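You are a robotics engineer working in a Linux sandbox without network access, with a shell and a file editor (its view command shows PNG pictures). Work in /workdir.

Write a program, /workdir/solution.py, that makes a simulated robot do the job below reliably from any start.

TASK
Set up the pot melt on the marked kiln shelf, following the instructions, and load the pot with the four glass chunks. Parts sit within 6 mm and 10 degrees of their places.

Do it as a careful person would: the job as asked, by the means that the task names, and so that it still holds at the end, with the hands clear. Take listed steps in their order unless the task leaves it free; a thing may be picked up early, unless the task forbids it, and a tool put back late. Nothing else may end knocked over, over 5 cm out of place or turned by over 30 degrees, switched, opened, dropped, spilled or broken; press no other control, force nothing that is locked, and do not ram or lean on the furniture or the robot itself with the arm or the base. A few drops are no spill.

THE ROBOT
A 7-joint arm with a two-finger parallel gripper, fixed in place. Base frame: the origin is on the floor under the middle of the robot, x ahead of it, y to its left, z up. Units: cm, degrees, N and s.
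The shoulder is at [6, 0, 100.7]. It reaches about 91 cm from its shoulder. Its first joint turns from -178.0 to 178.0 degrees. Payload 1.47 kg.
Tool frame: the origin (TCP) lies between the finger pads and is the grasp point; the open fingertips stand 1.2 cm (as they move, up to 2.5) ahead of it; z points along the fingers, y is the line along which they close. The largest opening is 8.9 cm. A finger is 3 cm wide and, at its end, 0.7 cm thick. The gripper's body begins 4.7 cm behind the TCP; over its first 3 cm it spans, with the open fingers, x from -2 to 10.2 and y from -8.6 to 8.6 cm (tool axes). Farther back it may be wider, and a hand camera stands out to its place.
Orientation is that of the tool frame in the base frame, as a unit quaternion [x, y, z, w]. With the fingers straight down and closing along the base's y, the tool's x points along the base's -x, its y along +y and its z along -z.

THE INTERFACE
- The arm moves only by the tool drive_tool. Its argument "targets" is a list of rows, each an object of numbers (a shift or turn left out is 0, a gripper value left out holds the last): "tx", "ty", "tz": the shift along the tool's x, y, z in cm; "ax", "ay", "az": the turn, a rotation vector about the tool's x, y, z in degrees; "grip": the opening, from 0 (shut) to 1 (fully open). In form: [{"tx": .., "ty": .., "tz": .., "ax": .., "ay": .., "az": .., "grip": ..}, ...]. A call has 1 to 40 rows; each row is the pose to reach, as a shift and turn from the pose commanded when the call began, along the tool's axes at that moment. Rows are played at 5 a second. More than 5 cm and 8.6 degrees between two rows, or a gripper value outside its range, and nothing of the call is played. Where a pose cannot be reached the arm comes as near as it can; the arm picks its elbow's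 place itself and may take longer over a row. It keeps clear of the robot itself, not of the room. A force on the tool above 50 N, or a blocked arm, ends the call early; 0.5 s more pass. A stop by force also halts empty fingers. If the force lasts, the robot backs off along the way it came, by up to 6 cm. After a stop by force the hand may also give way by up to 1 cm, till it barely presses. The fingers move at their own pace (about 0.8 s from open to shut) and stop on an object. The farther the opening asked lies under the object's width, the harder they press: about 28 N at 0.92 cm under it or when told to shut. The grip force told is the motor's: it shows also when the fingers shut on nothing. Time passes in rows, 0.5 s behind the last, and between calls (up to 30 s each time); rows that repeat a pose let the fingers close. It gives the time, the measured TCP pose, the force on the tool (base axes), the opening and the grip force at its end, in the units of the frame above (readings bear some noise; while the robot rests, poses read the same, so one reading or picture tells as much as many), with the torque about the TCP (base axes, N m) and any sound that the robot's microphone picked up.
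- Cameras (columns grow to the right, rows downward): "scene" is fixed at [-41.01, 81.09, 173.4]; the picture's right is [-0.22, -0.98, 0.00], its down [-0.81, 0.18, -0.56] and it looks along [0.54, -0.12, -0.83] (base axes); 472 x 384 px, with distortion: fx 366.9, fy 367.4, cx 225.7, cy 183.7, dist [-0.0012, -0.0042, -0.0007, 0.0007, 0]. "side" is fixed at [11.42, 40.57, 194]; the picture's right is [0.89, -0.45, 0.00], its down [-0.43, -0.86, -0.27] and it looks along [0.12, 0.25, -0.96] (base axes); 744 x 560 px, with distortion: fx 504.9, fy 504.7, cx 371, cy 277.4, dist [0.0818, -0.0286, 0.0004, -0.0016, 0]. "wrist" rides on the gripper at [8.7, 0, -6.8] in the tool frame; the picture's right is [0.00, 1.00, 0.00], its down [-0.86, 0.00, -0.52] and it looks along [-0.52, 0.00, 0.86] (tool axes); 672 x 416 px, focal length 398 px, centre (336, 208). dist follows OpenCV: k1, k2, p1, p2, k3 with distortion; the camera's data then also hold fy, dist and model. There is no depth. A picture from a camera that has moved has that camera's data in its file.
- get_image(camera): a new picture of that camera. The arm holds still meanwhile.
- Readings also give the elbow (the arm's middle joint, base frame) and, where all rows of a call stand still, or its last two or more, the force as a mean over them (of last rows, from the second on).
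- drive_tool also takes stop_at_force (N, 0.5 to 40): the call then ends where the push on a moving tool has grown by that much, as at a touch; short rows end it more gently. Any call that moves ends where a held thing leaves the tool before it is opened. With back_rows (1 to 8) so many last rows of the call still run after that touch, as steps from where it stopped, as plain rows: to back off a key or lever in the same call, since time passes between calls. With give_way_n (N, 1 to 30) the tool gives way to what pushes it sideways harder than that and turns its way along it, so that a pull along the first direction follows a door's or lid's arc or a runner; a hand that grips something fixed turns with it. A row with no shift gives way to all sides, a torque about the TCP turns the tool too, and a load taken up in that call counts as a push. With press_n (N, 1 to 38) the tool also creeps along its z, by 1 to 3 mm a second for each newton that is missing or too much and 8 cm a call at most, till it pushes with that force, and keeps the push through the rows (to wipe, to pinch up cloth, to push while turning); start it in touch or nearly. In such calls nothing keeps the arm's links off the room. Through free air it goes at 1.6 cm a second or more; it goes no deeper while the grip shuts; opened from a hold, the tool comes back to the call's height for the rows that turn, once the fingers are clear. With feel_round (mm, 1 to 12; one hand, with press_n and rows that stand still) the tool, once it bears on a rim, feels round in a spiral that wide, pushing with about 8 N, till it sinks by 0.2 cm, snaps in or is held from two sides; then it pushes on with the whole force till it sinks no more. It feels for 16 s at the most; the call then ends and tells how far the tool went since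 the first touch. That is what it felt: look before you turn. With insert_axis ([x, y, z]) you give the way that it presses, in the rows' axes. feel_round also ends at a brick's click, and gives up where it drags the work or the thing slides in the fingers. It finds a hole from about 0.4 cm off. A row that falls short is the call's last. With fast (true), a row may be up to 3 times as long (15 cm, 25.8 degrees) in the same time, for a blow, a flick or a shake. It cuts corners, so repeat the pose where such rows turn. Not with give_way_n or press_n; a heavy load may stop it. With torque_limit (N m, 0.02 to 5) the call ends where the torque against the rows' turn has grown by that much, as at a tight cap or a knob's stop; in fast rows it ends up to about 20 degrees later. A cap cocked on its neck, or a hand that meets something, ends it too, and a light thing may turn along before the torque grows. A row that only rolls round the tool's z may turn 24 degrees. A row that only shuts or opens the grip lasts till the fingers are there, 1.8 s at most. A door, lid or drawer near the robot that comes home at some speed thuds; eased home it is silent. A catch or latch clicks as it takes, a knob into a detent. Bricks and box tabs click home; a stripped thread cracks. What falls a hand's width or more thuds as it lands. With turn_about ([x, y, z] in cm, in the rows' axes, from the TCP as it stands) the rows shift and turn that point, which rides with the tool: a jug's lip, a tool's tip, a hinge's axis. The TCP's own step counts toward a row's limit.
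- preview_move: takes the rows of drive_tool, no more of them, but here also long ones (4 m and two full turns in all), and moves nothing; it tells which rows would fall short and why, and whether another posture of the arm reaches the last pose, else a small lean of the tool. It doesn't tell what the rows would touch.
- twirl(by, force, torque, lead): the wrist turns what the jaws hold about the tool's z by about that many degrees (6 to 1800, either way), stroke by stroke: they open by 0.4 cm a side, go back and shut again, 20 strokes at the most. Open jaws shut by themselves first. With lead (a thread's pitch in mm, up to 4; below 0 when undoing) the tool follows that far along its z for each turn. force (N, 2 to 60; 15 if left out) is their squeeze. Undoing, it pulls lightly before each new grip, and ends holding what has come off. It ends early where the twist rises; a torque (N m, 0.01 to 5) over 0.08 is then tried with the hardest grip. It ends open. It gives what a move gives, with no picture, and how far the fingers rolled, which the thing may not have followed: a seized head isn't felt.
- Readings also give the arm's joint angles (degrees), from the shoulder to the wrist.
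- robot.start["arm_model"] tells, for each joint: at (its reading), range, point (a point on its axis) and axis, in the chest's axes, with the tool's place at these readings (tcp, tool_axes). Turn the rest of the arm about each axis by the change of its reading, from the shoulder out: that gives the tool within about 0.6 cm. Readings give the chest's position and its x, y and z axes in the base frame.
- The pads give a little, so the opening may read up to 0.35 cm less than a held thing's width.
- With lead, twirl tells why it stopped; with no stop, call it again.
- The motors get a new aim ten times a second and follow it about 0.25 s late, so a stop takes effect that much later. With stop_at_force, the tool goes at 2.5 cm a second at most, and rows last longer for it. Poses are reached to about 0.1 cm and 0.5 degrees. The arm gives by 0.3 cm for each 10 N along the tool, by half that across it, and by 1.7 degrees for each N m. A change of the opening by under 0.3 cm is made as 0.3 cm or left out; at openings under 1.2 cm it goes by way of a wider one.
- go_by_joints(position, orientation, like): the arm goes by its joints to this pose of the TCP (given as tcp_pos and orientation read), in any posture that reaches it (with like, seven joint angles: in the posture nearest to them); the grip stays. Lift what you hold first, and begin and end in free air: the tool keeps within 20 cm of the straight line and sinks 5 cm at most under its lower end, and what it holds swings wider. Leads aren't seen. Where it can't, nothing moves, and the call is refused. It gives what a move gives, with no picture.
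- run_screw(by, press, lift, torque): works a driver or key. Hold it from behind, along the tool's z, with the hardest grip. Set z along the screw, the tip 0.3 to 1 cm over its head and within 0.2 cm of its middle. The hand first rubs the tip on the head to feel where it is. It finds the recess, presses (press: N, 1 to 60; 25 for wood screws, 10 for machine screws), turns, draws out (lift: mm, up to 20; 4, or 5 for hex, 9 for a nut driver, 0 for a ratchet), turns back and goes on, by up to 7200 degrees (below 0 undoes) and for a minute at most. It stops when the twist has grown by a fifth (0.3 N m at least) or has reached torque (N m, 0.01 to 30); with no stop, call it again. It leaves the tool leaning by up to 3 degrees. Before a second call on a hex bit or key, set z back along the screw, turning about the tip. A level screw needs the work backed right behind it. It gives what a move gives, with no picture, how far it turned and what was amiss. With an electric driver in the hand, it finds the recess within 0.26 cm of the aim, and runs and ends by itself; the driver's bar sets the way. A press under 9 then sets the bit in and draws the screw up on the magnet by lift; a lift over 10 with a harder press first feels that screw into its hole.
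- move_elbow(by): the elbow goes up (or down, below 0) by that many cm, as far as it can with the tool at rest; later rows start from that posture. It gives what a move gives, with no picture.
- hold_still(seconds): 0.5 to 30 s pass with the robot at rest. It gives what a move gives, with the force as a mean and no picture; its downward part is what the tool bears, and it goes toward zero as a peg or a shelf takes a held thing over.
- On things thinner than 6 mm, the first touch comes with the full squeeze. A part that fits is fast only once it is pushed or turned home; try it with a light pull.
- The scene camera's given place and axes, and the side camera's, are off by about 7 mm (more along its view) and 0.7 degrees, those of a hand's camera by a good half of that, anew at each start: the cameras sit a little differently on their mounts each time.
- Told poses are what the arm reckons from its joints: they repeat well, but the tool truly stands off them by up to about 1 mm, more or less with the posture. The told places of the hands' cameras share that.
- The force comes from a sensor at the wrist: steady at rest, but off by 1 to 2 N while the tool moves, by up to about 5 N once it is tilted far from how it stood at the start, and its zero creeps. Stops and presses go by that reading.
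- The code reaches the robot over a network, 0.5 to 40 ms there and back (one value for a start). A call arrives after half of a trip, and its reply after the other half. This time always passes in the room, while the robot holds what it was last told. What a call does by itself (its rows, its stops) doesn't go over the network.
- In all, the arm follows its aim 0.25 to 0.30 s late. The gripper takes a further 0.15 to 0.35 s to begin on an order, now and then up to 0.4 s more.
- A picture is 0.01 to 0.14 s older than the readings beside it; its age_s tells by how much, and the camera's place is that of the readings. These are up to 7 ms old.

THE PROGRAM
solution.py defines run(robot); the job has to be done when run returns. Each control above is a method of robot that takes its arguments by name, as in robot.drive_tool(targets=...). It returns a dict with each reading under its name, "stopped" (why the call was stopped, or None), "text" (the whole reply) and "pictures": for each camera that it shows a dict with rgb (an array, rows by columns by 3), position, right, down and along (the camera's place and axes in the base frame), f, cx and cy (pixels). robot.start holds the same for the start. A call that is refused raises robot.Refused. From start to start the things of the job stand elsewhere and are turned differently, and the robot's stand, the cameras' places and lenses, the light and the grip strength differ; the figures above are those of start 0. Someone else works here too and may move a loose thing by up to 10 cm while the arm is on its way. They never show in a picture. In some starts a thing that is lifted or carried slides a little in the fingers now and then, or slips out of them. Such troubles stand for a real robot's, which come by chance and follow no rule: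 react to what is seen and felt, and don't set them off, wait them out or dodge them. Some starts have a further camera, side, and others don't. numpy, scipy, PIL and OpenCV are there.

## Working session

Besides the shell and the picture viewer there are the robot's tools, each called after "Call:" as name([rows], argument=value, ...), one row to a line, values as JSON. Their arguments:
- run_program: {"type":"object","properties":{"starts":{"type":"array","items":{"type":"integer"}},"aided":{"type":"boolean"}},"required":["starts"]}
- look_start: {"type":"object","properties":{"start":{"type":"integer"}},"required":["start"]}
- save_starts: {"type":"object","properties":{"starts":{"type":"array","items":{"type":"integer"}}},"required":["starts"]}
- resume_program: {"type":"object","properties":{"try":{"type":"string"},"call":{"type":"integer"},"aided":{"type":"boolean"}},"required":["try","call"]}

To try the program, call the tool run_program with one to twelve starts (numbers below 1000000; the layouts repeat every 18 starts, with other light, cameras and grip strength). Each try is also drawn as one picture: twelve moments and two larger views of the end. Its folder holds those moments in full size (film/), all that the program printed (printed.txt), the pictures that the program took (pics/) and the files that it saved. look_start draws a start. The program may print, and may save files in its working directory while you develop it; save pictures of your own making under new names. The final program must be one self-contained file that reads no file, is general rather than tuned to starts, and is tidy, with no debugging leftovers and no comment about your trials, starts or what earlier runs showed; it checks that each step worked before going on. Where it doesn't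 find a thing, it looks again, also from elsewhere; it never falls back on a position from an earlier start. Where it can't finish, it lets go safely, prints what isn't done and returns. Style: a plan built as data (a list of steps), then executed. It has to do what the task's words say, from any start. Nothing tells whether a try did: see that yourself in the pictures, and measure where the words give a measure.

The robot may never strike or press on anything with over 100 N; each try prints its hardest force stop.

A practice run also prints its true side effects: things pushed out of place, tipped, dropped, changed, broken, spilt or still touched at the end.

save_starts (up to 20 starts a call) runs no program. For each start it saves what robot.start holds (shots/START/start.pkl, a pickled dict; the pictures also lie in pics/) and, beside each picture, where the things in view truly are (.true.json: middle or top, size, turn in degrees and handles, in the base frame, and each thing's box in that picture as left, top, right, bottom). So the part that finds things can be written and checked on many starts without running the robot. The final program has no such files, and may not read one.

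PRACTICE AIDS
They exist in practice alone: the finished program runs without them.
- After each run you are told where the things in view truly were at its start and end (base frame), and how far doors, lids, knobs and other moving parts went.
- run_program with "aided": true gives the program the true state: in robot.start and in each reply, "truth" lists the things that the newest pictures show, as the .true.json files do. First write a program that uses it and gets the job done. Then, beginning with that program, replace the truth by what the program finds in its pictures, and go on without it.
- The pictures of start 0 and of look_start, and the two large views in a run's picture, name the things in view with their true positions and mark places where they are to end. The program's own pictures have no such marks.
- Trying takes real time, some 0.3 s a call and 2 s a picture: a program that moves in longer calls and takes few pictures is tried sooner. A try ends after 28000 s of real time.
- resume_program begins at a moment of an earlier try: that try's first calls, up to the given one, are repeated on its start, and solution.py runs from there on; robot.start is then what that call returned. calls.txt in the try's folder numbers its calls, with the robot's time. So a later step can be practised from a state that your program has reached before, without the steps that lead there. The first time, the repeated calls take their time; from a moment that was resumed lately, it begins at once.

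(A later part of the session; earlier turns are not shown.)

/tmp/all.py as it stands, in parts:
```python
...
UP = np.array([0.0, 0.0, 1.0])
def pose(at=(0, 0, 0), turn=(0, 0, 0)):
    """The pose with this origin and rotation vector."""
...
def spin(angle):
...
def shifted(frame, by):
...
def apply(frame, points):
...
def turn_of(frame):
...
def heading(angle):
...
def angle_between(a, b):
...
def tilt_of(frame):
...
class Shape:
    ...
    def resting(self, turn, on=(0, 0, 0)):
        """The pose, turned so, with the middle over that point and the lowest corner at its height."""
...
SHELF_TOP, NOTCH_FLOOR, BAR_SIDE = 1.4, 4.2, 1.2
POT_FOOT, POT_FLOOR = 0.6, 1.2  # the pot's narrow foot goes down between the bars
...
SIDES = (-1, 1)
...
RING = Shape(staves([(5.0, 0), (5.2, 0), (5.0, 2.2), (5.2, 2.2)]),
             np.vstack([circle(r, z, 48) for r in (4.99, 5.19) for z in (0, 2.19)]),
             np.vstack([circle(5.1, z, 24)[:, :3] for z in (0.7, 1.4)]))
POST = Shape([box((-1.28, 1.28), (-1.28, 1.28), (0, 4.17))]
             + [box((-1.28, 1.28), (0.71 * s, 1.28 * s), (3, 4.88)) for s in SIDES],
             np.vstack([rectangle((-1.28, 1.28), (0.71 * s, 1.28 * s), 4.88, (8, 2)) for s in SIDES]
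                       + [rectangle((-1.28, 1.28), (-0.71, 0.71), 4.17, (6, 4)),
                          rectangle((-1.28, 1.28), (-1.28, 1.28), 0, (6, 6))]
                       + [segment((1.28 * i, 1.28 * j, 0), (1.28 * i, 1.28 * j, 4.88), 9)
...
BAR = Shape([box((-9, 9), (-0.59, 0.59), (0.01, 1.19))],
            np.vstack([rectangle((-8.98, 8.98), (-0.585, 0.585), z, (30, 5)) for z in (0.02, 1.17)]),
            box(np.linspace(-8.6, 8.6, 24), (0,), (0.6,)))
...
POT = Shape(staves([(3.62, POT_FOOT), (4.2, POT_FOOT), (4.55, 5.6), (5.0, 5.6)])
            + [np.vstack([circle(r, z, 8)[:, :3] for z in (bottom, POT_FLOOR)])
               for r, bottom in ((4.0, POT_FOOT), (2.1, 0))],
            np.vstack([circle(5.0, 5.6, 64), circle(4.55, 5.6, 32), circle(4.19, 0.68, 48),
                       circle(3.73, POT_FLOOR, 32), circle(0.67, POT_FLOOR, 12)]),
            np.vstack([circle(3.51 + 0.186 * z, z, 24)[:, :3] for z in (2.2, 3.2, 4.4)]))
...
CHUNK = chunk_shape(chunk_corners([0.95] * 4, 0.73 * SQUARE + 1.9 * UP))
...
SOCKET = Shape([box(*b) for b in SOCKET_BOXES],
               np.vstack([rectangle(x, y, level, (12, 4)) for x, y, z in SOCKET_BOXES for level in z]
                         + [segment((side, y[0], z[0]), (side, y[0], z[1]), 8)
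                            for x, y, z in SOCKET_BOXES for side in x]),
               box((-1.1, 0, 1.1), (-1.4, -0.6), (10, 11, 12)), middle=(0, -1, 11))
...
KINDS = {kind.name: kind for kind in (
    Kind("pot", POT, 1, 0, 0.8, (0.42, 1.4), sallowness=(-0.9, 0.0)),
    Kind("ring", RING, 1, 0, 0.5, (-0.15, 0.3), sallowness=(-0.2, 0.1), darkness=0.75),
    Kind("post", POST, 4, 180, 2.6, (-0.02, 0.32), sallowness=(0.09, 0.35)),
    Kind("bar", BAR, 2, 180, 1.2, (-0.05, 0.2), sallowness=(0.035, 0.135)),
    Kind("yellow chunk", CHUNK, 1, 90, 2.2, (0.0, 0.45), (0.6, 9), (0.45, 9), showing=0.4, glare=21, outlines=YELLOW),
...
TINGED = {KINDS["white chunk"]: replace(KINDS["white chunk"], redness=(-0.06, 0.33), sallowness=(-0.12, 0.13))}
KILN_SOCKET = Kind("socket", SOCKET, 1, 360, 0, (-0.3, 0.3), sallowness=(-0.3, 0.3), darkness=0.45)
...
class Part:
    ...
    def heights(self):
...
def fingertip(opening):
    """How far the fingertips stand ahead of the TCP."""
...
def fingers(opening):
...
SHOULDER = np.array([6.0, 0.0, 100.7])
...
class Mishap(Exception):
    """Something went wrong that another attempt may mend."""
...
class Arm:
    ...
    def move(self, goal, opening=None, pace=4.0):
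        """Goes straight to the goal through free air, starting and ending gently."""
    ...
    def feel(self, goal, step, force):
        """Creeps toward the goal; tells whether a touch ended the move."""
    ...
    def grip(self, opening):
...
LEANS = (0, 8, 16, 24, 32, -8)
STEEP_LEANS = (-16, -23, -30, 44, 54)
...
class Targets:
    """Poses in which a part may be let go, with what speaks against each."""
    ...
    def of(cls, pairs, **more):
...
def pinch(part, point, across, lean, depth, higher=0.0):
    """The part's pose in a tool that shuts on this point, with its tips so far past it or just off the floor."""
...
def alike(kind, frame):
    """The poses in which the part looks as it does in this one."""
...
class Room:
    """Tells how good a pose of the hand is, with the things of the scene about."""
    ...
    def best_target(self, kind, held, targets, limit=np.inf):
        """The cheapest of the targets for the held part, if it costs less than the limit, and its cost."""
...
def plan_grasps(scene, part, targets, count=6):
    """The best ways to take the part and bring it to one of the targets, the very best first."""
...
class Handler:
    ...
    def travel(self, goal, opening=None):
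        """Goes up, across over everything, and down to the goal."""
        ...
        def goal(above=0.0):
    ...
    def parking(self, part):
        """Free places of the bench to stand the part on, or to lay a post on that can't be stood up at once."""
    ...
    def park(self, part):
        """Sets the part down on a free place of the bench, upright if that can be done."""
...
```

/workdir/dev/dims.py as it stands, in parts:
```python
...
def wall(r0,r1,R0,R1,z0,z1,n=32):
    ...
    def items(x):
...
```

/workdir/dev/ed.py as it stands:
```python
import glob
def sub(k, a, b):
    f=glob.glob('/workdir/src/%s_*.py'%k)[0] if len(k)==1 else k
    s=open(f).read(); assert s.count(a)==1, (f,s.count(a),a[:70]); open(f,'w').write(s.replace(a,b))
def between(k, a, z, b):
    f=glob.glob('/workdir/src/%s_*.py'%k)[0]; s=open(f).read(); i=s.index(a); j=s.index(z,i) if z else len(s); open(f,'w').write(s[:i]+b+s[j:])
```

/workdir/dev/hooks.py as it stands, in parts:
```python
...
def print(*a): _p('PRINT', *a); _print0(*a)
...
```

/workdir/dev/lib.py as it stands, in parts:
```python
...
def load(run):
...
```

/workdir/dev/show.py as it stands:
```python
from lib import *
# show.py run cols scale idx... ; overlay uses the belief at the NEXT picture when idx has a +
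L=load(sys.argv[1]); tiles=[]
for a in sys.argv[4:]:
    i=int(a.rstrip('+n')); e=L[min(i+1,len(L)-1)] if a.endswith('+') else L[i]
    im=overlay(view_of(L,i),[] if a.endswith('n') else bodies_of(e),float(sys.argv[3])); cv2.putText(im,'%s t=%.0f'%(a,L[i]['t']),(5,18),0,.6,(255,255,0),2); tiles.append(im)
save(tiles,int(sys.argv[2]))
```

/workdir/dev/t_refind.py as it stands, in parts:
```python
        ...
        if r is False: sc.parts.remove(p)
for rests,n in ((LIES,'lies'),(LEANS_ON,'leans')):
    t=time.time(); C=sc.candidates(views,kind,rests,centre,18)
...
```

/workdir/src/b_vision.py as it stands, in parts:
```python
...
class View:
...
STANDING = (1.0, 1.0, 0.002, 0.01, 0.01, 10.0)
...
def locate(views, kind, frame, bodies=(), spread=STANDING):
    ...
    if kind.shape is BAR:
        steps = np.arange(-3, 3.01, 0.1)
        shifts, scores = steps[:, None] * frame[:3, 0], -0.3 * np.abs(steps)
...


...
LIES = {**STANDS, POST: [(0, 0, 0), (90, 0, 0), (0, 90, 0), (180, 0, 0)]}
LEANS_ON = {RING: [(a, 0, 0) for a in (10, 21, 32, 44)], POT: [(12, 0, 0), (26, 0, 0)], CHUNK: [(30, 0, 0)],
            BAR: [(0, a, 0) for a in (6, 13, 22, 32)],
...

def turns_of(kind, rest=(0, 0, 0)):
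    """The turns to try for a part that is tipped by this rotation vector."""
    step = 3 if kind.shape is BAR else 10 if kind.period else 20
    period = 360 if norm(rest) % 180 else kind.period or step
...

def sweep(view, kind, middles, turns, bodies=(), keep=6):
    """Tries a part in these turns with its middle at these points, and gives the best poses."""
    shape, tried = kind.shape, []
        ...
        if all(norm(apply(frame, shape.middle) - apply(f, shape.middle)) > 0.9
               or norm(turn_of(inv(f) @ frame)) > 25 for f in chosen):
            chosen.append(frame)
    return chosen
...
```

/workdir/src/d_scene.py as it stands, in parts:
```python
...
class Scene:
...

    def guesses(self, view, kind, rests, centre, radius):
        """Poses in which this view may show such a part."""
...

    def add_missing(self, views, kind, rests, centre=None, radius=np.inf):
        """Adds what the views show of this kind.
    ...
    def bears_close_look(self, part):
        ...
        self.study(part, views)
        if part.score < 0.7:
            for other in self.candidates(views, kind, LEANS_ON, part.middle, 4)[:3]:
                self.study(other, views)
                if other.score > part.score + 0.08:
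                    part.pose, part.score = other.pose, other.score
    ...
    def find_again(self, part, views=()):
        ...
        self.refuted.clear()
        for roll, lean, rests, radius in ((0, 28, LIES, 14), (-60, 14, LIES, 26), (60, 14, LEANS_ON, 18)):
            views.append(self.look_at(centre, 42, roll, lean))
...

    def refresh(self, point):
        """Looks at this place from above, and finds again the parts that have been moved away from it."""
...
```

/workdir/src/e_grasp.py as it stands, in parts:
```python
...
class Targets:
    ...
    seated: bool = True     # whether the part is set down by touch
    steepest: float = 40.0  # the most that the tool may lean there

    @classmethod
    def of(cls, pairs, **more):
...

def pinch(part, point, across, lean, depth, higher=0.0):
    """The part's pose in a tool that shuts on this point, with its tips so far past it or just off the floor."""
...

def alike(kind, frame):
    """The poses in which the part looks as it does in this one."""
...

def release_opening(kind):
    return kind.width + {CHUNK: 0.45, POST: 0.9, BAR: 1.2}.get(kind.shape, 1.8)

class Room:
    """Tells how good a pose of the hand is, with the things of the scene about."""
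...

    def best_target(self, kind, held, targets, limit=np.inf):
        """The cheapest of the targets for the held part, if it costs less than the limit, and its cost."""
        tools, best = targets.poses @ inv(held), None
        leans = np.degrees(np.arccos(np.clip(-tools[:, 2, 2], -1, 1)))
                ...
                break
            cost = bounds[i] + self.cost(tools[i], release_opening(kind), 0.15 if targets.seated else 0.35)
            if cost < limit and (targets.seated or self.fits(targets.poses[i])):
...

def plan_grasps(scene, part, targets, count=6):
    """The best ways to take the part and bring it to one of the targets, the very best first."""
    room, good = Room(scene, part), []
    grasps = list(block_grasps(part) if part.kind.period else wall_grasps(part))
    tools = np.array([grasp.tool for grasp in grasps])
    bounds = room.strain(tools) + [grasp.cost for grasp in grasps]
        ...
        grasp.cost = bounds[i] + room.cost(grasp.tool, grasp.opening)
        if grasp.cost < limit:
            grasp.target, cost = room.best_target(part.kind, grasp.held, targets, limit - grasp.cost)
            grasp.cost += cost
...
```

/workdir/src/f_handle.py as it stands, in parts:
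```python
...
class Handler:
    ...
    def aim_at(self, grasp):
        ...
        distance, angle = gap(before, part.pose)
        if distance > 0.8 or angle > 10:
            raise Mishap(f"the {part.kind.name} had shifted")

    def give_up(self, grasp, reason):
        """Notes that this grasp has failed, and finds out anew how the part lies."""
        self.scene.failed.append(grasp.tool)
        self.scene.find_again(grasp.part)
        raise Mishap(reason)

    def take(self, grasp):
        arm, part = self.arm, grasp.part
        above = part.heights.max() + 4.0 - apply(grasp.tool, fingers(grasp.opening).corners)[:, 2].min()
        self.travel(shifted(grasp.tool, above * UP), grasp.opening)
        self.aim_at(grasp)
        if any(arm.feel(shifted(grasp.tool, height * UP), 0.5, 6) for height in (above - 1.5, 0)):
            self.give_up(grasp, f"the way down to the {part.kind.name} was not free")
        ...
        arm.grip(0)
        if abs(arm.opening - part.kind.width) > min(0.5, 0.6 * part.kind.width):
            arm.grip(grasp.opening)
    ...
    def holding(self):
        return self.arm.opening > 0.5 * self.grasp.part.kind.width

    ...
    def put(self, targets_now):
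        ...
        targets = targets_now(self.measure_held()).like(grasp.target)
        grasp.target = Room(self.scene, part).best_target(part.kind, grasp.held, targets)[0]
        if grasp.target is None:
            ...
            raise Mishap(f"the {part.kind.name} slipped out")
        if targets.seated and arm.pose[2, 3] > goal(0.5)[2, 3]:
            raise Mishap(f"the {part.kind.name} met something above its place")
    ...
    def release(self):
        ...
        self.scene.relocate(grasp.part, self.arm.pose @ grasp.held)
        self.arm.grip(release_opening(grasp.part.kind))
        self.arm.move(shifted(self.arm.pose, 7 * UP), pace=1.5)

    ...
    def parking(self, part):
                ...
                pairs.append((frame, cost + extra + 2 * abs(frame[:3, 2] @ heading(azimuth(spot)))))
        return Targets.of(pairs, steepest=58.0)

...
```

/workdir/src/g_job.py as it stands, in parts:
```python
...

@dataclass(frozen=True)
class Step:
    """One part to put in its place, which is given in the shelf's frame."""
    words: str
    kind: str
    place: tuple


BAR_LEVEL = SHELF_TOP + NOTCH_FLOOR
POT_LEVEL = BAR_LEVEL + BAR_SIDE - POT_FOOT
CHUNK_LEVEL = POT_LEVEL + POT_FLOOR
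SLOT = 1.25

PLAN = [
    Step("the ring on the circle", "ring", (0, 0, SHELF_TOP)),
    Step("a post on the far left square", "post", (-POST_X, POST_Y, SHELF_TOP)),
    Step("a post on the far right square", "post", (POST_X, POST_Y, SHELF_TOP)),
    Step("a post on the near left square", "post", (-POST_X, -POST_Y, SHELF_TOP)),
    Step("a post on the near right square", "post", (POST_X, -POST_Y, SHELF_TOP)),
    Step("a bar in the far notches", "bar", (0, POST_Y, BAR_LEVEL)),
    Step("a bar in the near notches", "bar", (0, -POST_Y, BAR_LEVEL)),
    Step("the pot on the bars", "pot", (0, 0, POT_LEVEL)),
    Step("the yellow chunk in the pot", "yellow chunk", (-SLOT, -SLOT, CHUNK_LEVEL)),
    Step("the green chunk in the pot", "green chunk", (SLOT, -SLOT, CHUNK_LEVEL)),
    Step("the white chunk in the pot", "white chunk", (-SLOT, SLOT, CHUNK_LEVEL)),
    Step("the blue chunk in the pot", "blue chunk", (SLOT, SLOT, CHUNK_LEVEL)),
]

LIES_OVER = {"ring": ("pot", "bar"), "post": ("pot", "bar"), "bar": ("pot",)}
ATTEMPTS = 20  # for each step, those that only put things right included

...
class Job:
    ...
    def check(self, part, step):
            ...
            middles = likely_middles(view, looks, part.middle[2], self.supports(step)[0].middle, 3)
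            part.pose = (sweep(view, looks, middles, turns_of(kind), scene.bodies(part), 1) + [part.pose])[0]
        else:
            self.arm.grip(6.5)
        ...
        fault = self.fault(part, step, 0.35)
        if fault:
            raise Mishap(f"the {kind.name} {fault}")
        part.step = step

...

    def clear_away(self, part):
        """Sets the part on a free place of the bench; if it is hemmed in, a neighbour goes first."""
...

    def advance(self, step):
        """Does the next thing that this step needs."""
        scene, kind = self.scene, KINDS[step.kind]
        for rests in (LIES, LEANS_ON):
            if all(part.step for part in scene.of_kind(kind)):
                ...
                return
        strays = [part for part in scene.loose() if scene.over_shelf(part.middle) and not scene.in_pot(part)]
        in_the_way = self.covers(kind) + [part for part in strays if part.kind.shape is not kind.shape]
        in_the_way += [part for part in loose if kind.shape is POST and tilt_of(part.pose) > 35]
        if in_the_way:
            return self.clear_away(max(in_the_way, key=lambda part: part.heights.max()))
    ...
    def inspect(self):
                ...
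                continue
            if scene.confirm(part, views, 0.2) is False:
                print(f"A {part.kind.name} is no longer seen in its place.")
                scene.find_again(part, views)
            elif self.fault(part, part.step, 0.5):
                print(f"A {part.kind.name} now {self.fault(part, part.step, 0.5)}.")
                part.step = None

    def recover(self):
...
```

Call:
run_program(starts=[100,101])

```text
start 100: the program ran to its end; ended at 573 s after 335 calls; force stops 0; side effects: none; picture: runs/019_start100/film.png
truly, at the start (base frame, cm): marked kiln shelf middle [36.4, 33.0, 69.2], turned 131.0 degrees; steel ring middle [19.1, 44.0, 69.6], turned -35.0 degrees; notched kiln post middle [5.5, 46.0, 71.0], turned -38.0 degrees; notched kiln post middle [2.0, 54.7, 71.0], turned -61.0 degrees; notched kiln post middle [7.2, 52.2, 71.0], turned -35.0 degrees; notched kiln post middle [19.7, 57.9, 71.0], turned -77.0 degrees; ceramic bar middle [44.2, 22.3, 69.1], turned 49.0 degrees; ceramic bar middle [49.7, 21.7, 69.1], turned 40.0 degrees; clay melt pot middle [60.4, 17.7, 71.3], turned -82.0 degrees; blue glass chunk middle [45.9, 7.6, 69.5], turned -59.0 degrees; white glass chunk middle [41.8, 12.4, 69.4], turned -25.0 degrees; green glass chunk middle [49.2, 13.7, 69.5], turned -33.0 degrees; yellow glass chunk middle [36.3, 13.5, 69.5], turned 137.0 degrees; glass kiln plug middle [35.3, 56.2, 79.5], turned -45.0 degrees
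truly, at the end (base frame, cm): marked kiln shelf middle [36.4, 33.0, 69.2], turned 131.0 degrees; steel ring middle [36.5, 33.0, 71.0], turned -84.0 degrees; notched kiln post middle [33.9, 40.3, 72.4], turned -49.0 degrees; notched kiln post middle [29.5, 36.6, 72.4], turned -50.0 degrees; notched kiln post middle [43.3, 29.4, 72.4], turned 131.0 degrees; notched kiln post middle [38.9, 25.6, 72.4], turned -49.0 degrees; ceramic bar middle [34.1, 31.1, 74.7], turned 131.0 degrees; ceramic bar middle [38.6, 34.8, 74.7], turned 131.0 degrees; clay melt pot middle [36.3, 32.9, 77.5], turned -104.0 degrees; blue glass chunk middle [38.5, 32.3, 77.0], turned -34.0 degrees; white glass chunk middle [37.2, 34.1, 76.8], turned 33.0 degrees; green glass chunk middle [36.3, 31.0, 76.9], turned -41.0 degrees; yellow glass chunk middle [34.7, 33.1, 76.9], turned -48.0 degrees; glass kiln plug middle [35.3, 56.2, 79.5], turned -45.0 degrees; leaflet middle [68.4, 47.7, 81.8], turned -42.0 degrees; glass rod middle [45.5, 79.1, 86.8], turned -45.0 degrees
truly, parts that move: program dial turns from 0 (shut) to 240 (open) degrees: 0 at the start, 0 to 0 on the way, 0 at the end; kiln power switch turns from 0 (shut) to 24 (open) degrees: 0 at the start, 0 to 0 on the way, 0 at the end
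The pot melt is set up and loaded.

start 101: the program ran to its end; ended at 611 s after 357 calls; force stops 0; side effects: none; picture: runs/019_start101/film.png
truly, at the start (base frame, cm): marked kiln shelf middle [52.3, 49.5, 69.2], turned -45.0 degrees; steel ring middle [31.9, 53.8, 69.6], turned -39.0 degrees; notched kiln post middle [19.6, 60.1, 71.0], turned -26.0 degrees; notched kiln post middle [23.8, 63.4, 71.0], turned -69.0 degrees; notched kiln post middle [29.4, 64.8, 71.0], turned -41.0 degrees; notched kiln post middle [34.1, 67.3, 71.0], turned -51.0 degrees; ceramic bar middle [57.3, 34.6, 69.1], turned -130.0 degrees; ceramic bar middle [65.4, 36.4, 69.1], turned 45.0 degrees; clay melt pot middle [74.9, 33.2, 71.3], turned -19.0 degrees; blue glass chunk middle [55.9, 24.6, 69.5], turned -63.0 degrees; white glass chunk middle [62.8, 20.3, 69.4], turned -76.0 degrees; green glass chunk middle [67.0, 22.9, 69.5], turned -10.0 degrees; yellow glass chunk middle [46.7, 37.4, 69.5], turned -78.0 degrees
truly, at the end (base frame, cm): marked kiln shelf middle [52.3, 49.5, 69.2], turned -45.0 degrees; steel ring middle [52.3, 49.5, 71.0], turned -84.0 degrees; notched kiln post middle [59.6, 46.4, 72.4], turned -45.0 degrees; notched kiln post middle [45.2, 52.5, 72.4], turned -45.0 degrees; notched kiln post middle [49.3, 56.6, 72.4], turned -45.0 degrees; notched kiln post middle [55.4, 42.3, 72.4], turned -45.0 degrees; ceramic bar middle [50.3, 47.5, 74.7], turned -45.0 degrees; ceramic bar middle [54.3, 51.5, 74.7], turned 135.0 degrees; clay melt pot middle [52.4, 49.4, 77.5], turned -52.0 degrees; blue glass chunk middle [53.8, 49.6, 76.9], turned 37.0 degrees; white glass chunk middle [52.2, 51.2, 76.8], turned -51.0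 degrees; green glass chunk middle [52.9, 46.7, 76.9], turned 142.0 degrees; yellow glass chunk middle [50.8, 48.9, 76.9], turned 48.0 degrees; glass kiln plug middle [49.4, 70.4, 79.5], turned -45.0 degrees; leaflet middle [78.4, 61.9, 81.8], turned -53.0 degrees; glass rod middle [59.6, 93.2, 86.8], turned -45.0 degrees
truly, parts that move: program dial turns from 0 (shut) to 240 (open) degrees: 0 at the start, 0 to 0 on the way, 0 at the end; kiln power switch turns from 0 (shut) to 24 (open) degrees: 0 at the start, 0 to 0 on the way, 0 at the end
Putting the blue chunk in the pot: the blue chunk was not seen in its place.
The pot melt is set up and loaded.
```

```bash
cd /workdir/dev; python3 show.py 018_start29 2 1.0 64+ 66+ 67+ 68 && cp /tmp/a.png /tmp/d.png; python3 show.py 018_start27 2 1.0 112+ 113+ 114+ 115+ && cp /tmp/a.png /tmp/b.png
```

```text
(no output)
```

View /tmp/d.png

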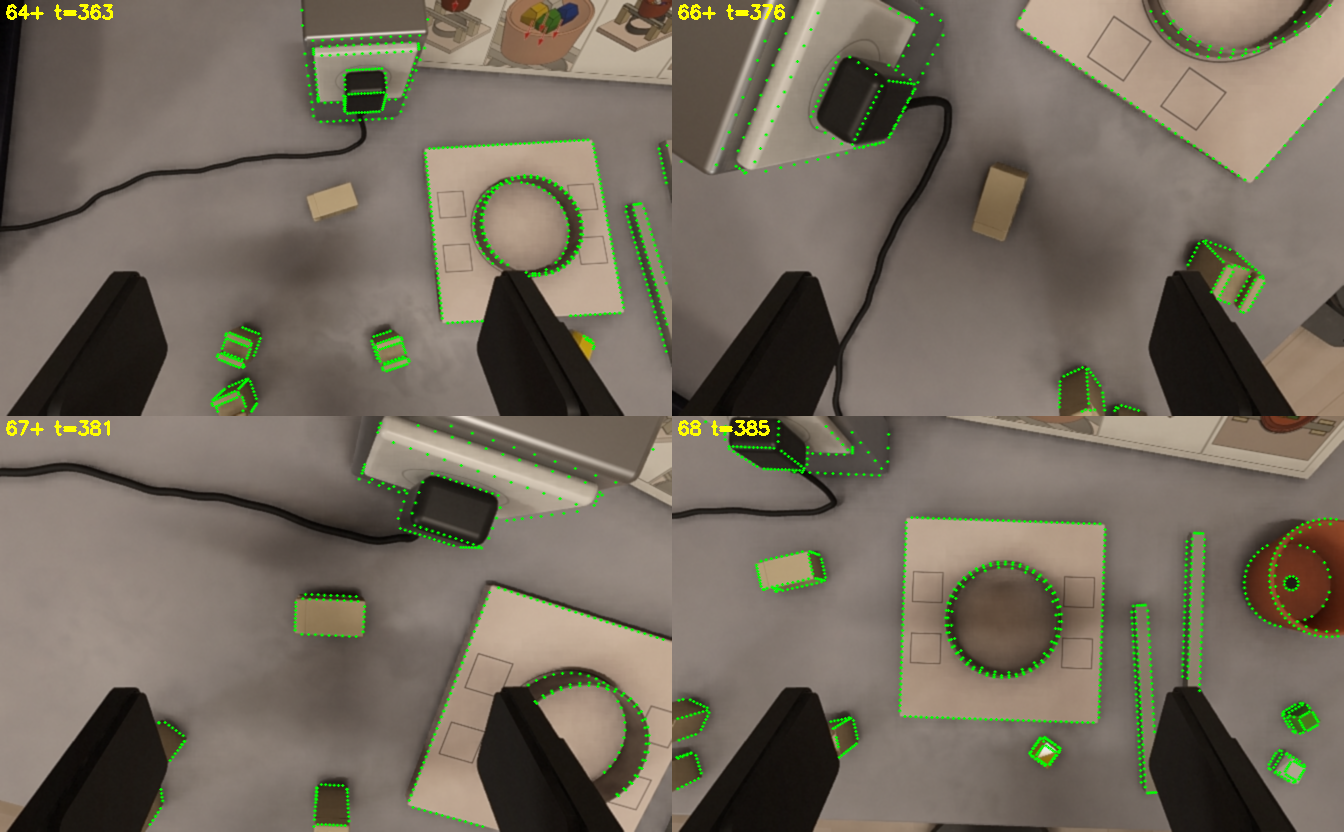

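View /tmp/b.png

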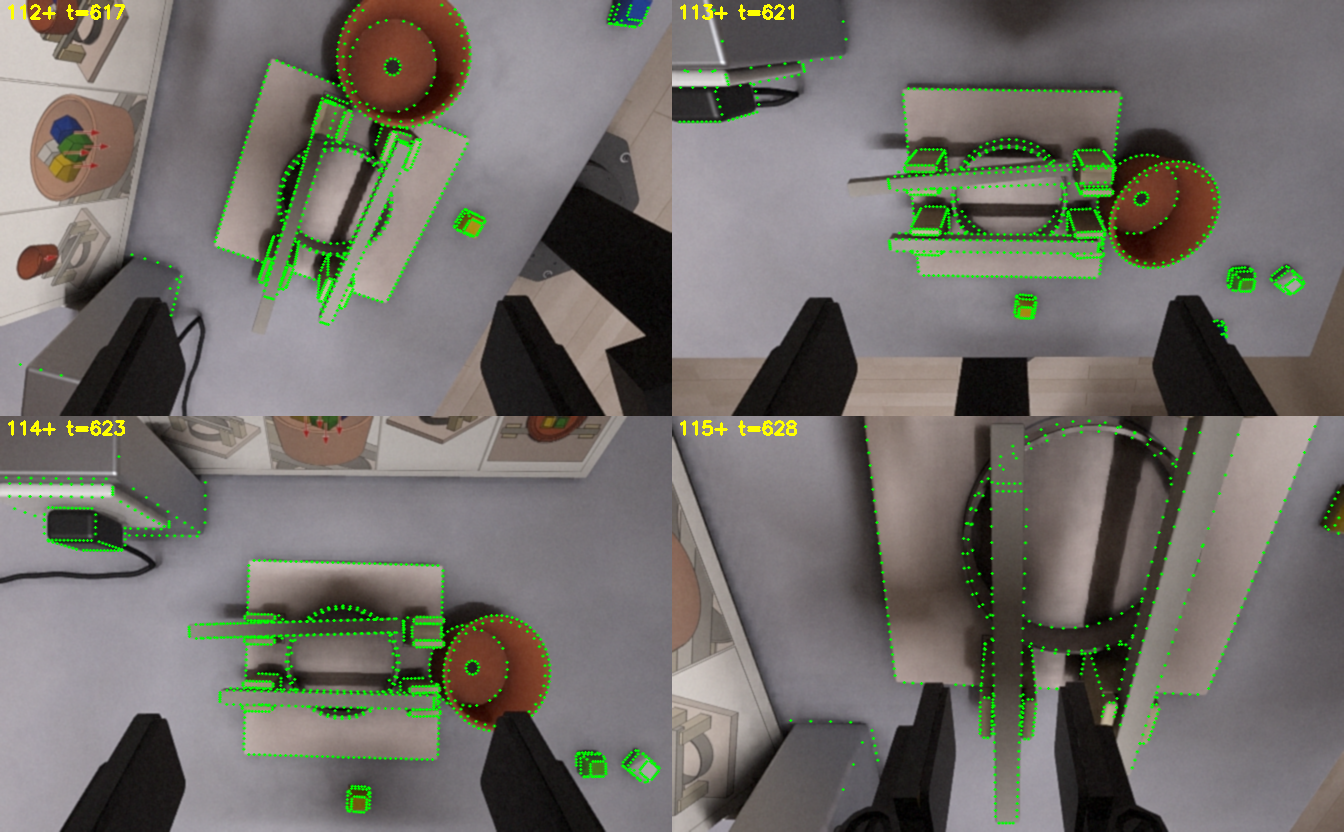

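```bash
cd /workdir/dev; python3 - <<'EOF'
import glob,re,collections,numpy as np
Z=collections.defaultdict(list); O=collections.defaultdict(list)
for f in sorted(glob.glob('/workdir/runs/01[4-8]*/trace.txt')):
    L=open(f).read().split('\n'); k=None
    for i,l in enumerate(L):
        m=re.match(r'\[\d+\] (\w+)( chunk)? cost',l)
        if m: k='chunk' if m[2] else m[1]
        m=re.search(r'release \[(.*?)\]',l)
        if m and 'check' in L[i+1]+L[min(i+2,len(L)-1)]: Z[k].append(float(m[1].split()[2]))
        m=re.search(r'held pic.*open ([\d.]+)',l)
        if m: O[k].append(float(m[1]))
for k in Z: print(k,len(Z[k]),np.percentile(Z[k],[0,5,50,95,100]).round(2),np.sort(Z[k])[-4:],'open',np.percentile(O[k],[0,5,50,95,100]).round(2))
from lib import *
L=load('018_start28')
for t in L[120]['truth']:
    if 'pot' in t['name'] or 'bar' in t['name']: print({k:v for k,v in t.items() if k!='box'})
EOF
python3 show.py 018_start28 2 1.0 118+ 119+ 120+ 125+
```

```text
ring 42 [-0.06 -0.05 -0.    0.06  0.09] [0.05 0.06 0.08 0.09] open [0.47 0.47 0.47 0.49 0.53]
post 117 [-0.13 -0.06 -0.01  0.05  0.22] [0.06 0.07 0.08 0.22] open [2.58 2.58 2.6  2.6  2.61]
bar 57 [-0.07 -0.04  0.    0.12  0.4 ] [0.11 0.15 0.24 0.4 ] open [1.18 1.18 1.2  1.22 1.28]
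pot 25 [-0.03 -0.02  0.05  0.11  0.48] [0.09 0.1  0.11 0.48] open [0.77 0.8  0.84 0.85 0.97]
chunk 98 [-0.11 -0.08 -0.01  0.04  0.08] [0.05 0.06 0.07 0.08] open [1.87 2.12 2.21 2.28 2.52]
{'name': 'ceramic bar', 'centre': [34.2, 31.2, 74.7], 'size': [18.0, 1.2, 1.2], 'yaw': 131.0, 'tilt': 0, 'foot_top_z': [74.1, 75.3]}
{'name': 'ceramic bar', 'centre': [38.3, 35.4, 74.7], 'size': [18.0, 1.2, 1.2], 'yaw': 131.0, 'tilt': 0, 'foot_top_z': [74.1, 75.3]}
{'name': 'clay melt pot', 'centre': [44.9, 24.6, 73.0], 'size': [10.0, 9.8, 5.7], 'yaw': -83.0, 'tilt': 66, 'foot_top_z': [66.5, 79.5]}
```

View /tmp/a.png

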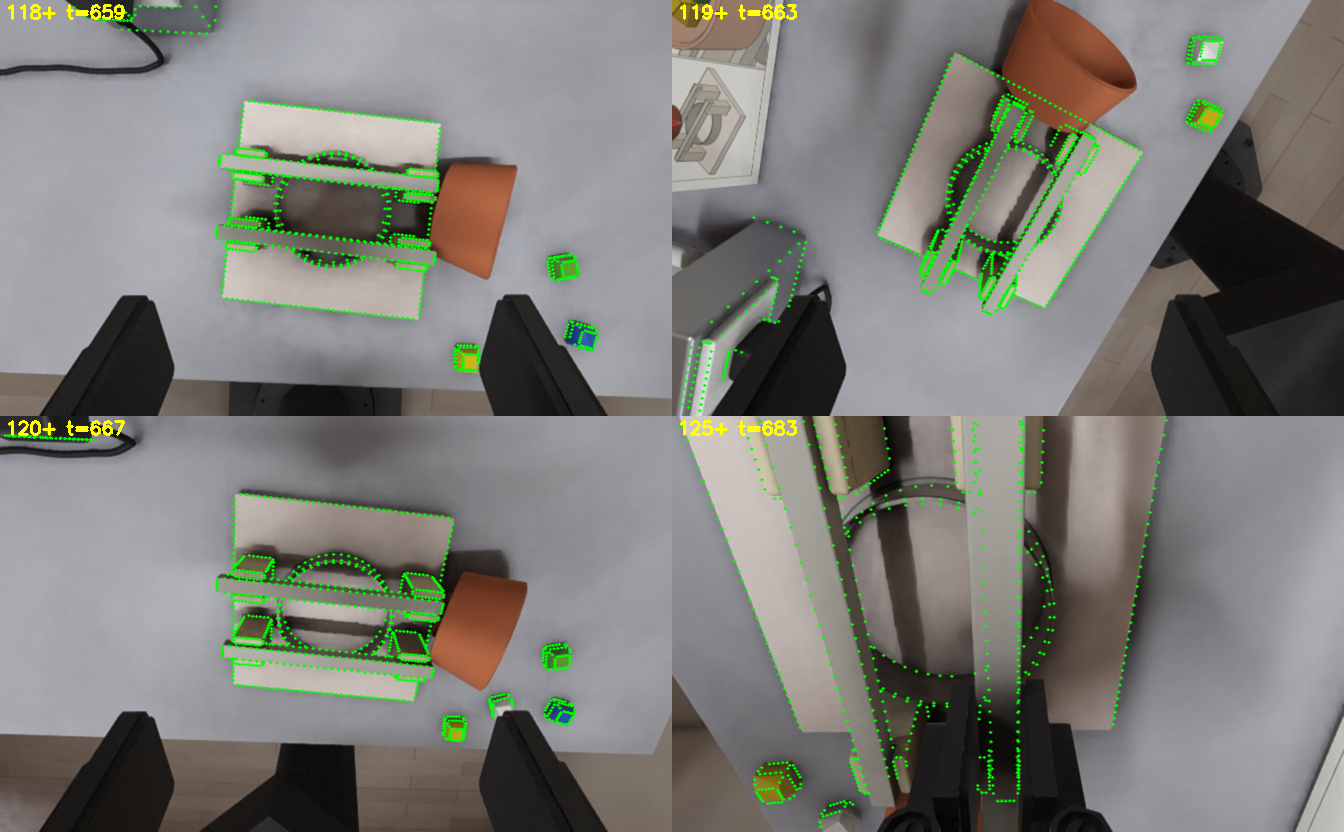

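```bash
cd /workdir; cp -r src /tmp/src_v19; cd dev; cat > /tmp/e3.py <<'EOF'
from ed import *
# ---- vision
sub('b', "steps = np.arange(-3, 3.01, 0.1)", "steps = np.arange(-4.5, 4.51, 0.1)")
between('b', 'LEANS_ON = {', '\n\ndef turns_of', '''TIPPED = {RING: [(a, 0, 0) for a in (10, 21, 32, 44, 57)], POT: [(a, 0, 0) for a in (12, 26, 40, 54, 67, 80)],
          BAR: [(0, a, 0) for a in (6, 13, 22, 32)], CHUNK: [(30, 0, 0)],
          POST: [a * axis for a in (18, 55, 72, 108, 125) for axis in np.eye(3)[:2]]
          + [turn_of(pose(turn=(90, 0, 0)) @ spin(a)) for a in (30, 60, 120, 150)]}
ANYHOW = {shape: LIES[shape] + rests for shape, rests in TIPPED.items()}
''')
sub('b', "step = 3 if kind.shape is BAR else 10 if kind.period else 20", "step = 3 if kind.shape is BAR else 10 if kind.period or norm(rest) > 30 else 20")
sub('b', '''    """Tries a part in these turns with its middle at these points, and gives the best poses."""''', '''    """Tries a part in these turns with its middle at these points, and gives the best poses with their scores."""''')
sub('b', '''               or norm(turn_of(inv(f) @ frame)) > 25 for f in chosen):
            chosen.append(frame)''', '''               or norm(turn_of(inv(f) @ frame)) > 25 for _, f in chosen):
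            chosen.append((score, frame))''')
sub('g', '''            part.pose = (sweep(view, looks, middles, turns_of(kind), scene.bodies(part), 1) + [part.pose])[0]
''', '''            for _, frame in sweep(view, looks, middles, turns_of(kind), scene.bodies(part), 1):
                part.pose = frame
''')
# ---- scene
between('d', '    def guesses(', '    def add_missing(', '''    def can_rest(self, kind, middles, floor, rests):
        """At which of these middles such a part may reach down to that height."""
        if rests is not ANYHOW:
            return self.floor_under(middles, kind) == floor
        props = np.vstack([apply(frame, shape.cloud) for shape, frame in self.bodies() if shape is not SOCKET])
        near = KDTree(props[props[:, 2] > floor - 0.7, :2]).query(middles[:, :2])[0] < kind.shape.radius
        return near | self.over_shelf(middles) & (floor < self.level + 2) | (floor == self.level)

    def guesses(self, views, kind, rests, centre, radius):
        """Poses in which the views may show such a part, each with its score and its view."""
        bodies, shape, floors = self.bodies(), kind.shape, [self.level]
        if rests is LIES:
            floors += [self.level + SHELF_TOP]
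            floors += [pot.pose[2, 3] + POT_FLOOR for pot in self.of_kind(KINDS["pot"]) if shape is CHUNK]
        if rests is ANYHOW:
            floors += list(np.arange(self.level + SHELF_TOP, self.skyline() + 0.6, SHELF_TOP))
        for view, rest, floor in product(views, rests[shape], floors):
            looks = kind if floor == self.level else TINGED.get(kind, kind)
            height = apply(shape.resting(pose(turn=rest)), shape.middle)[2]
            middles = likely_middles(view, looks, floor + height, centre, radius)
            if kind is not KILN_SOCKET:
                middles = middles[norm((middles - SHOULDER)[:, :2], axis=1) < FARTHEST]
            for score, frame in sweep(view, looks, middles[self.can_rest(kind, middles, floor, rests)],
                                      turns_of(kind, rest), bodies, 3 * kind.count + 2 if rests is STANDS else 2):
                yield score, view, frame

    def candidates(self, views, kind, rests, centre, radius):
        """Parts of this kind that the views may show, the likeliest first."""
        found, bodies = [], self.bodies()
        if rests is ANYHOW:
            guesses = self.guesses(views[-5 if centre is None else -1:], kind, rests, centre, radius)
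            guesses = sorted(guesses, key=lambda guess: -guess[0])[:40]
        else:
            guesses = self.guesses(views, kind, rests, centre, radius)
        for _, view, frame in guesses:
            frame = fit([view], kind.shape, frame, bodies=bodies)
            frame = locate(views, kind, frame, bodies, LOOSE if rests is ANYHOW else STANDING)
            if not any(clashes((kind.shape, frame), body) for body in bodies):
                found.append(Part(kind, frame, *rate(views, self.looks_of(kind, frame[:3, 3]), frame, bodies)))
        return sorted((part for part in found if part.score > CONVINCING), key=lambda part: -part.score)

''')
sub('d', '''        if part.score < 0.7:
            for other in self.candidates(views, kind, LEANS_ON, part.middle, 4)[:3]:
                self.study(other, views)
                if other.score > part.score + 0.08:''', '''        if part.score < 0.75:
            for other in self.candidates(views, kind, ANYHOW, part.middle, 2 + kind.shape.radius / 2)[:3]:
                self.study(other, views)
                if other.score > part.score + 0.06:''')
sub('d', "(60, 14, LEANS_ON, 18)", "(60, 14, ANYHOW, 18)")
sub('d', '''    def refresh(self, point):''', '''    def look_closer(self, part):
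        """Finds out anew how a part lies that is not quite as it was thought to be."""
        self.parts.remove(part)
        self.refuted.clear()
        seen = replace(part, step=None)
        try:
            there = self.bears_close_look(seen)
        finally:
            self.parts.append(part)
        if there:
            self.relocate(part, seen.pose)
        else:
            self.find_again(part)

    def refresh(self, point):''')
sub('g', "for rests in (LIES, LEANS_ON):", "for rests in (LIES, ANYHOW):")
# ---- grasps
between('e', '@dataclass\nclass Grasp', '@dataclass\nclass Targets', '''@dataclass
class Grasp:
    part: Part
    held: np.ndarray  # the part's pose in the tool frame
    width: float      # of the part between the jaws
    opening: float    # of the jaws on their way to it
    cost: float
    target: np.ndarray = None  # the pose that the part is to get
    origin: np.ndarray = None  # the pose from which it was taken

    @property
    def tool(self):
        return self.part.pose @ inv(self.held)

    @property
    def release_opening(self):
        return self.width + {CHUNK: 0.45, POST: 0.9, BAR: 1.2}.get(self.part.kind.shape, 1.8)

    @property
    def way_out(self):
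        """The direction in which the open fingers leave the part."""
        return UP if self.part.kind.period else self.part.pose[:3, 2]

    def backed_off(self, clear):
        """The tool's pose on its way in, with the fingers so far clear of the part."""
        body, tips = apply(self.part.pose, self.part.kind.shape.corners), apply(self.tool, fingers(self.opening).corners)
        return shifted(self.tool, ((body @ self.way_out).max() - (tips @ self.way_out).min() + clear) * self.way_out)


''')
between('e', 'def pinch(', 'def alike(', '''def pinch(part, width, point, across, lean, depth, higher=0.0):
    """The part's pose in a tool that shuts on this point, with its tips so far past it or just off the floor."""
    down = across * across[2] - UP
    tool = pose(point)
    tool[:3, :3] = np.c_[np.cross(across, down), across, down] / (norm(down), 1, norm(down))
    tool = tool @ pose(turn=(0, lean, 0)) @ pose((0, 0, depth - higher - fingertip(width)))
    spare = apply(tool, fingers(width).corners)[:, 2].min() - (part.heights.min() + 0.25 + higher)
    return inv(tool @ pose((0, 0, min(0.0, spare) / -tool[2, 2]))) @ part.pose


def wall_grasps(part):
    """The ways to take the ring or the pot by its wall."""
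    radius, height, depth, flare = (5.1, 1.1, 0.75, 0) if part.kind.shape is RING else (4.48, 4.1, 1.42, 0.167)
    upright, width = Part(part.kind, pose()), part.kind.width
    leans = LEANS + (STEEP_LEANS[:3] if tilt_of(part.pose) > 25 else ())
    for around, side, lean in product(range(0, 360, 15), SIDES, leans):
        across = side * (heading(around) - flare * UP) / np.hypot(1, flare)
        held = pinch(upright, width, radius * heading(around) + height * UP, across, lean, depth)
        grasp = Grasp(part, held, width, 3.0, 0.06 * abs(lean) + (lean < 0))
        slant = angle_between(grasp.tool[:3, 2], -UP)
        if slant < 58 and apply(grasp.tool, fingers(grasp.opening).corners)[:, 2].min() > part.heights.min():
            grasp.cost += 0.15 * max(0, slant - 35)
            yield grasp


def block_grasps(part):
    """The ways to take a post, a bar or a chunk between two of its faces."""
    shape, width, (x, y, z) = part.kind.shape, part.kind.width, part.pose[:3, :3].T
    point, depth = part.middle, 0.6 if shape is BAR else 1.0
    if shape is BAR:
        holds = [(across, width, x, (0, 1.5, -1.5, 3, -3, 5.5, -5.5)) for across in (y, z)]
    elif shape is CHUNK:
        holds = [(across, width, np.cross(UP, across), (0, 0.5, -0.5, 0.9, -0.9)) for across in (x, y)]
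    elif abs(z[2]) > 0.8:
        holds, point = [(across, width, z, (0,)) for across in (x, y)], point + np.sign(z[2]) * z
    else:
        holds = [(across, width, z, (0, 1, -1)) for across in (x, y)] + [(z, POST.size[2], x, (0,))]
    leans = LEANS + (STEEP_LEANS if tilt_of(part.pose) > 25 else ())
    for across, span, along, offsets in [hold for hold in holds if abs(hold[0][2]) < 0.72]:
        for side, offset, lean in product(SIDES, offsets, leans):
            cost = (0.03 * abs(lean) + 0.5 * (lean < 0)) * (1 if shape is POST else 2)
            cost += 0.4 * abs(offset) + 2 * (span - width) + 4 * (abs(offset) > 3)
            for play, higher, worry in ((2.0, 0, 0.0), (1.1, 0, 1.0), (0.8, 0.2, 2.5), (0.8, 0.38, 4.0)):
                held = pinch(part, span, point + offset * along, side * across, lean, depth, higher)
                yield Grasp(part, held, span, span + play, cost + worry)


''')
between('e', 'def release_opening(kind):', 'class Room:', '')
sub('e', '''    def best_target(self, kind, held, targets, limit=np.inf):''', '''    def best_target(self, grasp, targets, limit=np.inf):''')
sub('e', "tools, best = targets.poses @ inv(held), None", "tools, best = targets.poses @ inv(grasp.held), None")
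sub('e', "self.cost(tools[i], release_opening(kind), ", "self.cost(tools[i], grasp.release_opening, ")
sub('e', '''def plan_grasps(scene, part, targets, count=6):
    """The best ways to take the part and bring it to one of the targets, the very best first."""
    room, good = Room(scene, part), []
    grasps = list(block_grasps(part) if part.kind.period else wall_grasps(part))
''', '''def plan_grasps(scene, part, targets, count, without=()):
    """The best ways to take the part and bring it to one of the targets, the very best first."""
    room, good = Room(scene, part, *without), []
    grasps = list(block_grasps(part) if part.kind.period else wall_grasps(part))
    if not grasps:
        return []
''')
sub('e', '''        if grasp.cost < limit:
            grasp.target, cost = room.best_target(part.kind, grasp.held, targets, limit - grasp.cost)''', '''        if grasp.way_out[2] < 0.95:
            grasp.cost += room.cost(grasp.backed_off(4), grasp.opening)
        if grasp.cost < limit:
            grasp.target, cost = room.best_target(grasp, targets, limit - grasp.cost)''')
# ---- handler
sub('f', '''        if distance > 0.8 or angle > 10:
''', '''        if distance > 0.8 or angle > 10:
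            self.scene.look_closer(part)
''')
sub('f', '''        self.scene.failed.append(grasp.tool)
        self.scene.find_again(grasp.part)
''', '''        self.scene.failed.append(grasp.tool)
        self.arm.move(grasp.backed_off(4), pace=1.5)
        self.scene.look_closer(grasp.part)
''')
sub('f', '''        above = part.heights.max() + 4.0 - apply(grasp.tool, fingers(grasp.opening).corners)[:, 2].min()
        self.travel(shifted(grasp.tool, above * UP), grasp.opening)
''', '''        self.travel(grasp.backed_off(4), grasp.opening)
''')
sub('f', "if any(arm.feel(shifted(grasp.tool, height * UP), 0.5, 6) for height in (above - 1.5, 0)):", "if arm.feel(grasp.backed_off(2.5), 0.5, 6) or arm.feel(grasp.tool, 0.5, 6):")
sub('f', "if abs(arm.opening - part.kind.width) > min(0.5, 0.6 * part.kind.width):", "if abs(arm.opening - grasp.width) > min(0.5, 0.6 * grasp.width):")
sub('f', "0.5 * self.grasp.part.kind.width", "0.5 * self.grasp.width")
sub('f', "best_target(part.kind, grasp.held, targets)[0]", "best_target(grasp, targets)[0]")
sub('f', "arm.pose[2, 3] > goal(0.5)[2, 3]:", "arm.pose[2, 3] > goal(targets.leeway)[2, 3]:")
sub('e', '''    steepest: float = 40.0  # the most that the tool may lean there
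''', '''    steepest: float = 40.0  # the most that the tool may lean there
    leeway: float = 0.33    # how far above such a pose the touch may come
''')
sub('f', "return Targets.of(pairs, steepest=58.0)", "return Targets.of(pairs, steepest=58.0, leeway=0.8)")
sub('f', '''        self.arm.grip(release_opening(grasp.part.kind))
        self.arm.move(shifted(self.arm.pose, 7 * UP), pace=1.5)''', '''        self.arm.grip(grasp.release_opening)
        self.arm.move(shifted(self.arm.pose, 7 * grasp.way_out), pace=1.5)''')
# ---- job
sub('g', '''        if fault:
            raise Mishap(f"the {kind.name} {fault}")''', '''        if fault:
            scene.look_closer(part)
            raise Mishap(f"the {kind.name} {fault}")''')
between('g', '    def clear_away(', '    def advance(', '''    def blockers(self, part):
        """The parts that have to go before this one can be taken, the uppermost first."""
        scene, targets = self.scene, self.handler.parking(part)
        if plan_grasps(scene, part, targets, 1):
            return []
        near = [other for other in scene.parts if other is not part and other.kind is not KILN_SOCKET
                and not scene.in_pot(other) and norm(other.middle - part.middle) < other.kind.shape.radius + 14]
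        if not plan_grasps(scene, part, targets, 1, near):
            raise Mishap(f"the {part.kind.name} can't be got at")
        for other in sorted(near, key=lambda other: (not other.step, -norm(other.middle - part.middle))):
            rest = [neighbour for neighbour in near if neighbour is not other]
            if plan_grasps(scene, part, targets, 1, rest):
                near = rest
        near += [cover for other in near if other.step for cover in self.covers(other.kind)]
        return sorted(dict.fromkeys(near), key=lambda other: -other.heights.max())

    def clear_away(self, part):
        """Sets the part on a free place of the bench, and before it the parts that hem it in."""
        waiting = self.blockers(part) + [part]
        while waiting:
            for other in waiting:
                try:
                    self.handler.park(other)
                except NoWay as reason:
                    print(f"Making room: {reason}.")
                else:
                    break
            else:
                raise Mishap(f"the {part.kind.name} can't be got at")
            if other is part:
                return
            waiting = [left for left in waiting if left in self.scene.parts]

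''')
sub('g', '''        strays = [part for part in scene.loose() if scene.over_shelf(part.middle) and not scene.in_pot(part)]
''', '''        strays = [part for part in scene.loose() if not scene.in_pot(part)
                  and (scene.over_shelf(part.middle) or part.heights.min() > scene.level + 0.7)]
''')
sub('g', '''        in_the_way += [part for part in loose if kind.shape is POST and tilt_of(part.pose) > 35]
''', '''        in_the_way += [part for part in loose if kind.shape is not CHUNK and tilt_of(part.pose) > 5]
''')
sub('g', '''            if scene.confirm(part, views, 0.2) is False:
                print(f"A {part.kind.name} is no longer seen in its place.")
                scene.find_again(part, views)
            elif self.fault(part, part.step, 0.5):
                print(f"A {part.kind.name} now {self.fault(part, part.step, 0.5)}.")
                part.step = None
''', '''            seen = scene.confirm(part, views, 0.2)
            if seen and part.score < 0.65 and part.kind.shape is not CHUNK:
                studied = replace(part, pose=locate(views, part.kind, part.pose, scene.bodies(part), LOOSE))
                if rate(views, part.kind, studied.pose, scene.bodies(part))[0] > part.score + 0.12:
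                    part.pose = studied.pose
            if seen is False or self.fault(part, part.step, 0.5):
                print(f"A {part.kind.name} is no longer seen in its place.")
                part.step = None
                scene.look_closer(part)
''')
EOF
PYTHONPATH=. python3 /tmp/e3.py && grep -n "LEANS_ON" ../src/*.py; sed -i 's/LEANS_ON/ANYHOW/' t_refind.py; python3 t_refind.py 017_start18 bar 92 94 58 44.5; python3 t_refind.py 017_start20 ring 15 17 30 61; grep -n -B3 -A1 "survey pics 118" ../runs/018_start28/trace.txt | cut -c1-120;  python3 t_refind.py 018_start28 pot 101 103 41 28
```

```text
[('ceramic bar', [57.2, 37.8, 69.1], 0, 45.0), ('ceramic bar', [60.2, 41.1, 70.3], 93, 22.0)]
  neighbour ring [50.243 49.282 71.034] True 0.84
  neighbour post [42.604 51.464 72.374] True 0.72
  neighbour post [54.041 42.596 72.374] True 0.77
  neighbour post [46.115 56.003 72.374] True 0.77
  neighbour bar [57.224 37.88  69.124] True 0.72
  neighbour yellow chunk [45.945 31.116 69.484] True 0.80
  neighbour post [57.61  47.203 72.375] True 0.76
lies 2.7s []
leans 25.3s [([60.2, 41.1, 70.3], 2, 0.84, 3), ([60.2, 41.1, 70.3], 2, 0.84, 3), ([60.2, 41.1, 70.3], 2, 0.84, 3), ([60.2, 41.1, 70.3], 2, 0.84, 3), ([60.2, 41.1, 70.3], 2, 0.84, 3), ([60.2, 41.1, 70.3], 2, 0.84, 3)]
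[('steel ring', [29.8, 62.0, 72.5], 37, 29.0)]
  neighbour post [27.349 63.247 70.944] False 0.00
  neighbour post [17.672 56.579 70.944] True 0.73
  neighbour post [26.144 56.944 70.944] True 0.65
  neighbour post [34.464 59.145 70.944] True 0.46
lies 0.4s []
leans 14.7s [([29.8, 62.1, 72.4], 36, 0.85, 3), ([29.8, 62.1, 72.4], 37, 0.84, 3), ([30.0, 62.3, 72.9], 35, 0.74, 3), ([30.2, 62.2, 73.6], 40, 0.59, 3)]
95-[597]   held pic 100 sc 0.78 [0.07 3.58 5.76] (56.34 11.71 71.49 y-0.1 t0.0) err [ 0.04 -0.09 -0.01] a0 tilt0 open 0.
96-[601] INJECT drop pot [38.1 31.  83.6] shelf frame [ 2.7 -0.1 15. ]
97-[604] PRINT Putting the pot on the bars: injected slip.
98:[655] survey pics 118 post 0.70/2 post 0.63/4 post 0.77/3 post 0.71/2 bar 0.80/5 yell 0.80/2 gree 0.82/4 blue 0.77/3 
99-[655]   FIND_AGAIN pot (41.26 27.95 68.52 y0.0 t0.0) missing ['pot'] pic 117
[('clay melt pot', [44.9, 24.6, 73.0], 66, -83.0)]
  neighbour post [43.378 29.544 72.364] True 0.69
  neighbour post [38.969 25.792 72.364] True 0.64
  neighbour post [34.006 40.459 72.364] True 0.77
  neighbour post [29.669 36.565 72.364] True 0.70
  neighbour bar [34.214 31.303 74.724] True 0.80
  neighbour yellow chunk [36.39  13.622 69.474] True 0.80
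  neighbour green chunk [49.254 13.725 69.474] True 0.82
  neighbour white chunk [41.803 12.417 69.474] True 0.67
  neighbour ring [36.544 33.047 71.024] True 0.71
  neighbour bar [38.37  35.455 74.724] True 0.86
lies 0.3s []
leans 16.0s [([45.0, 24.6, 73.2], 66, 0.87, 3), ([45.0, 24.6, 73.5], 67, 0.75, 3)]
```

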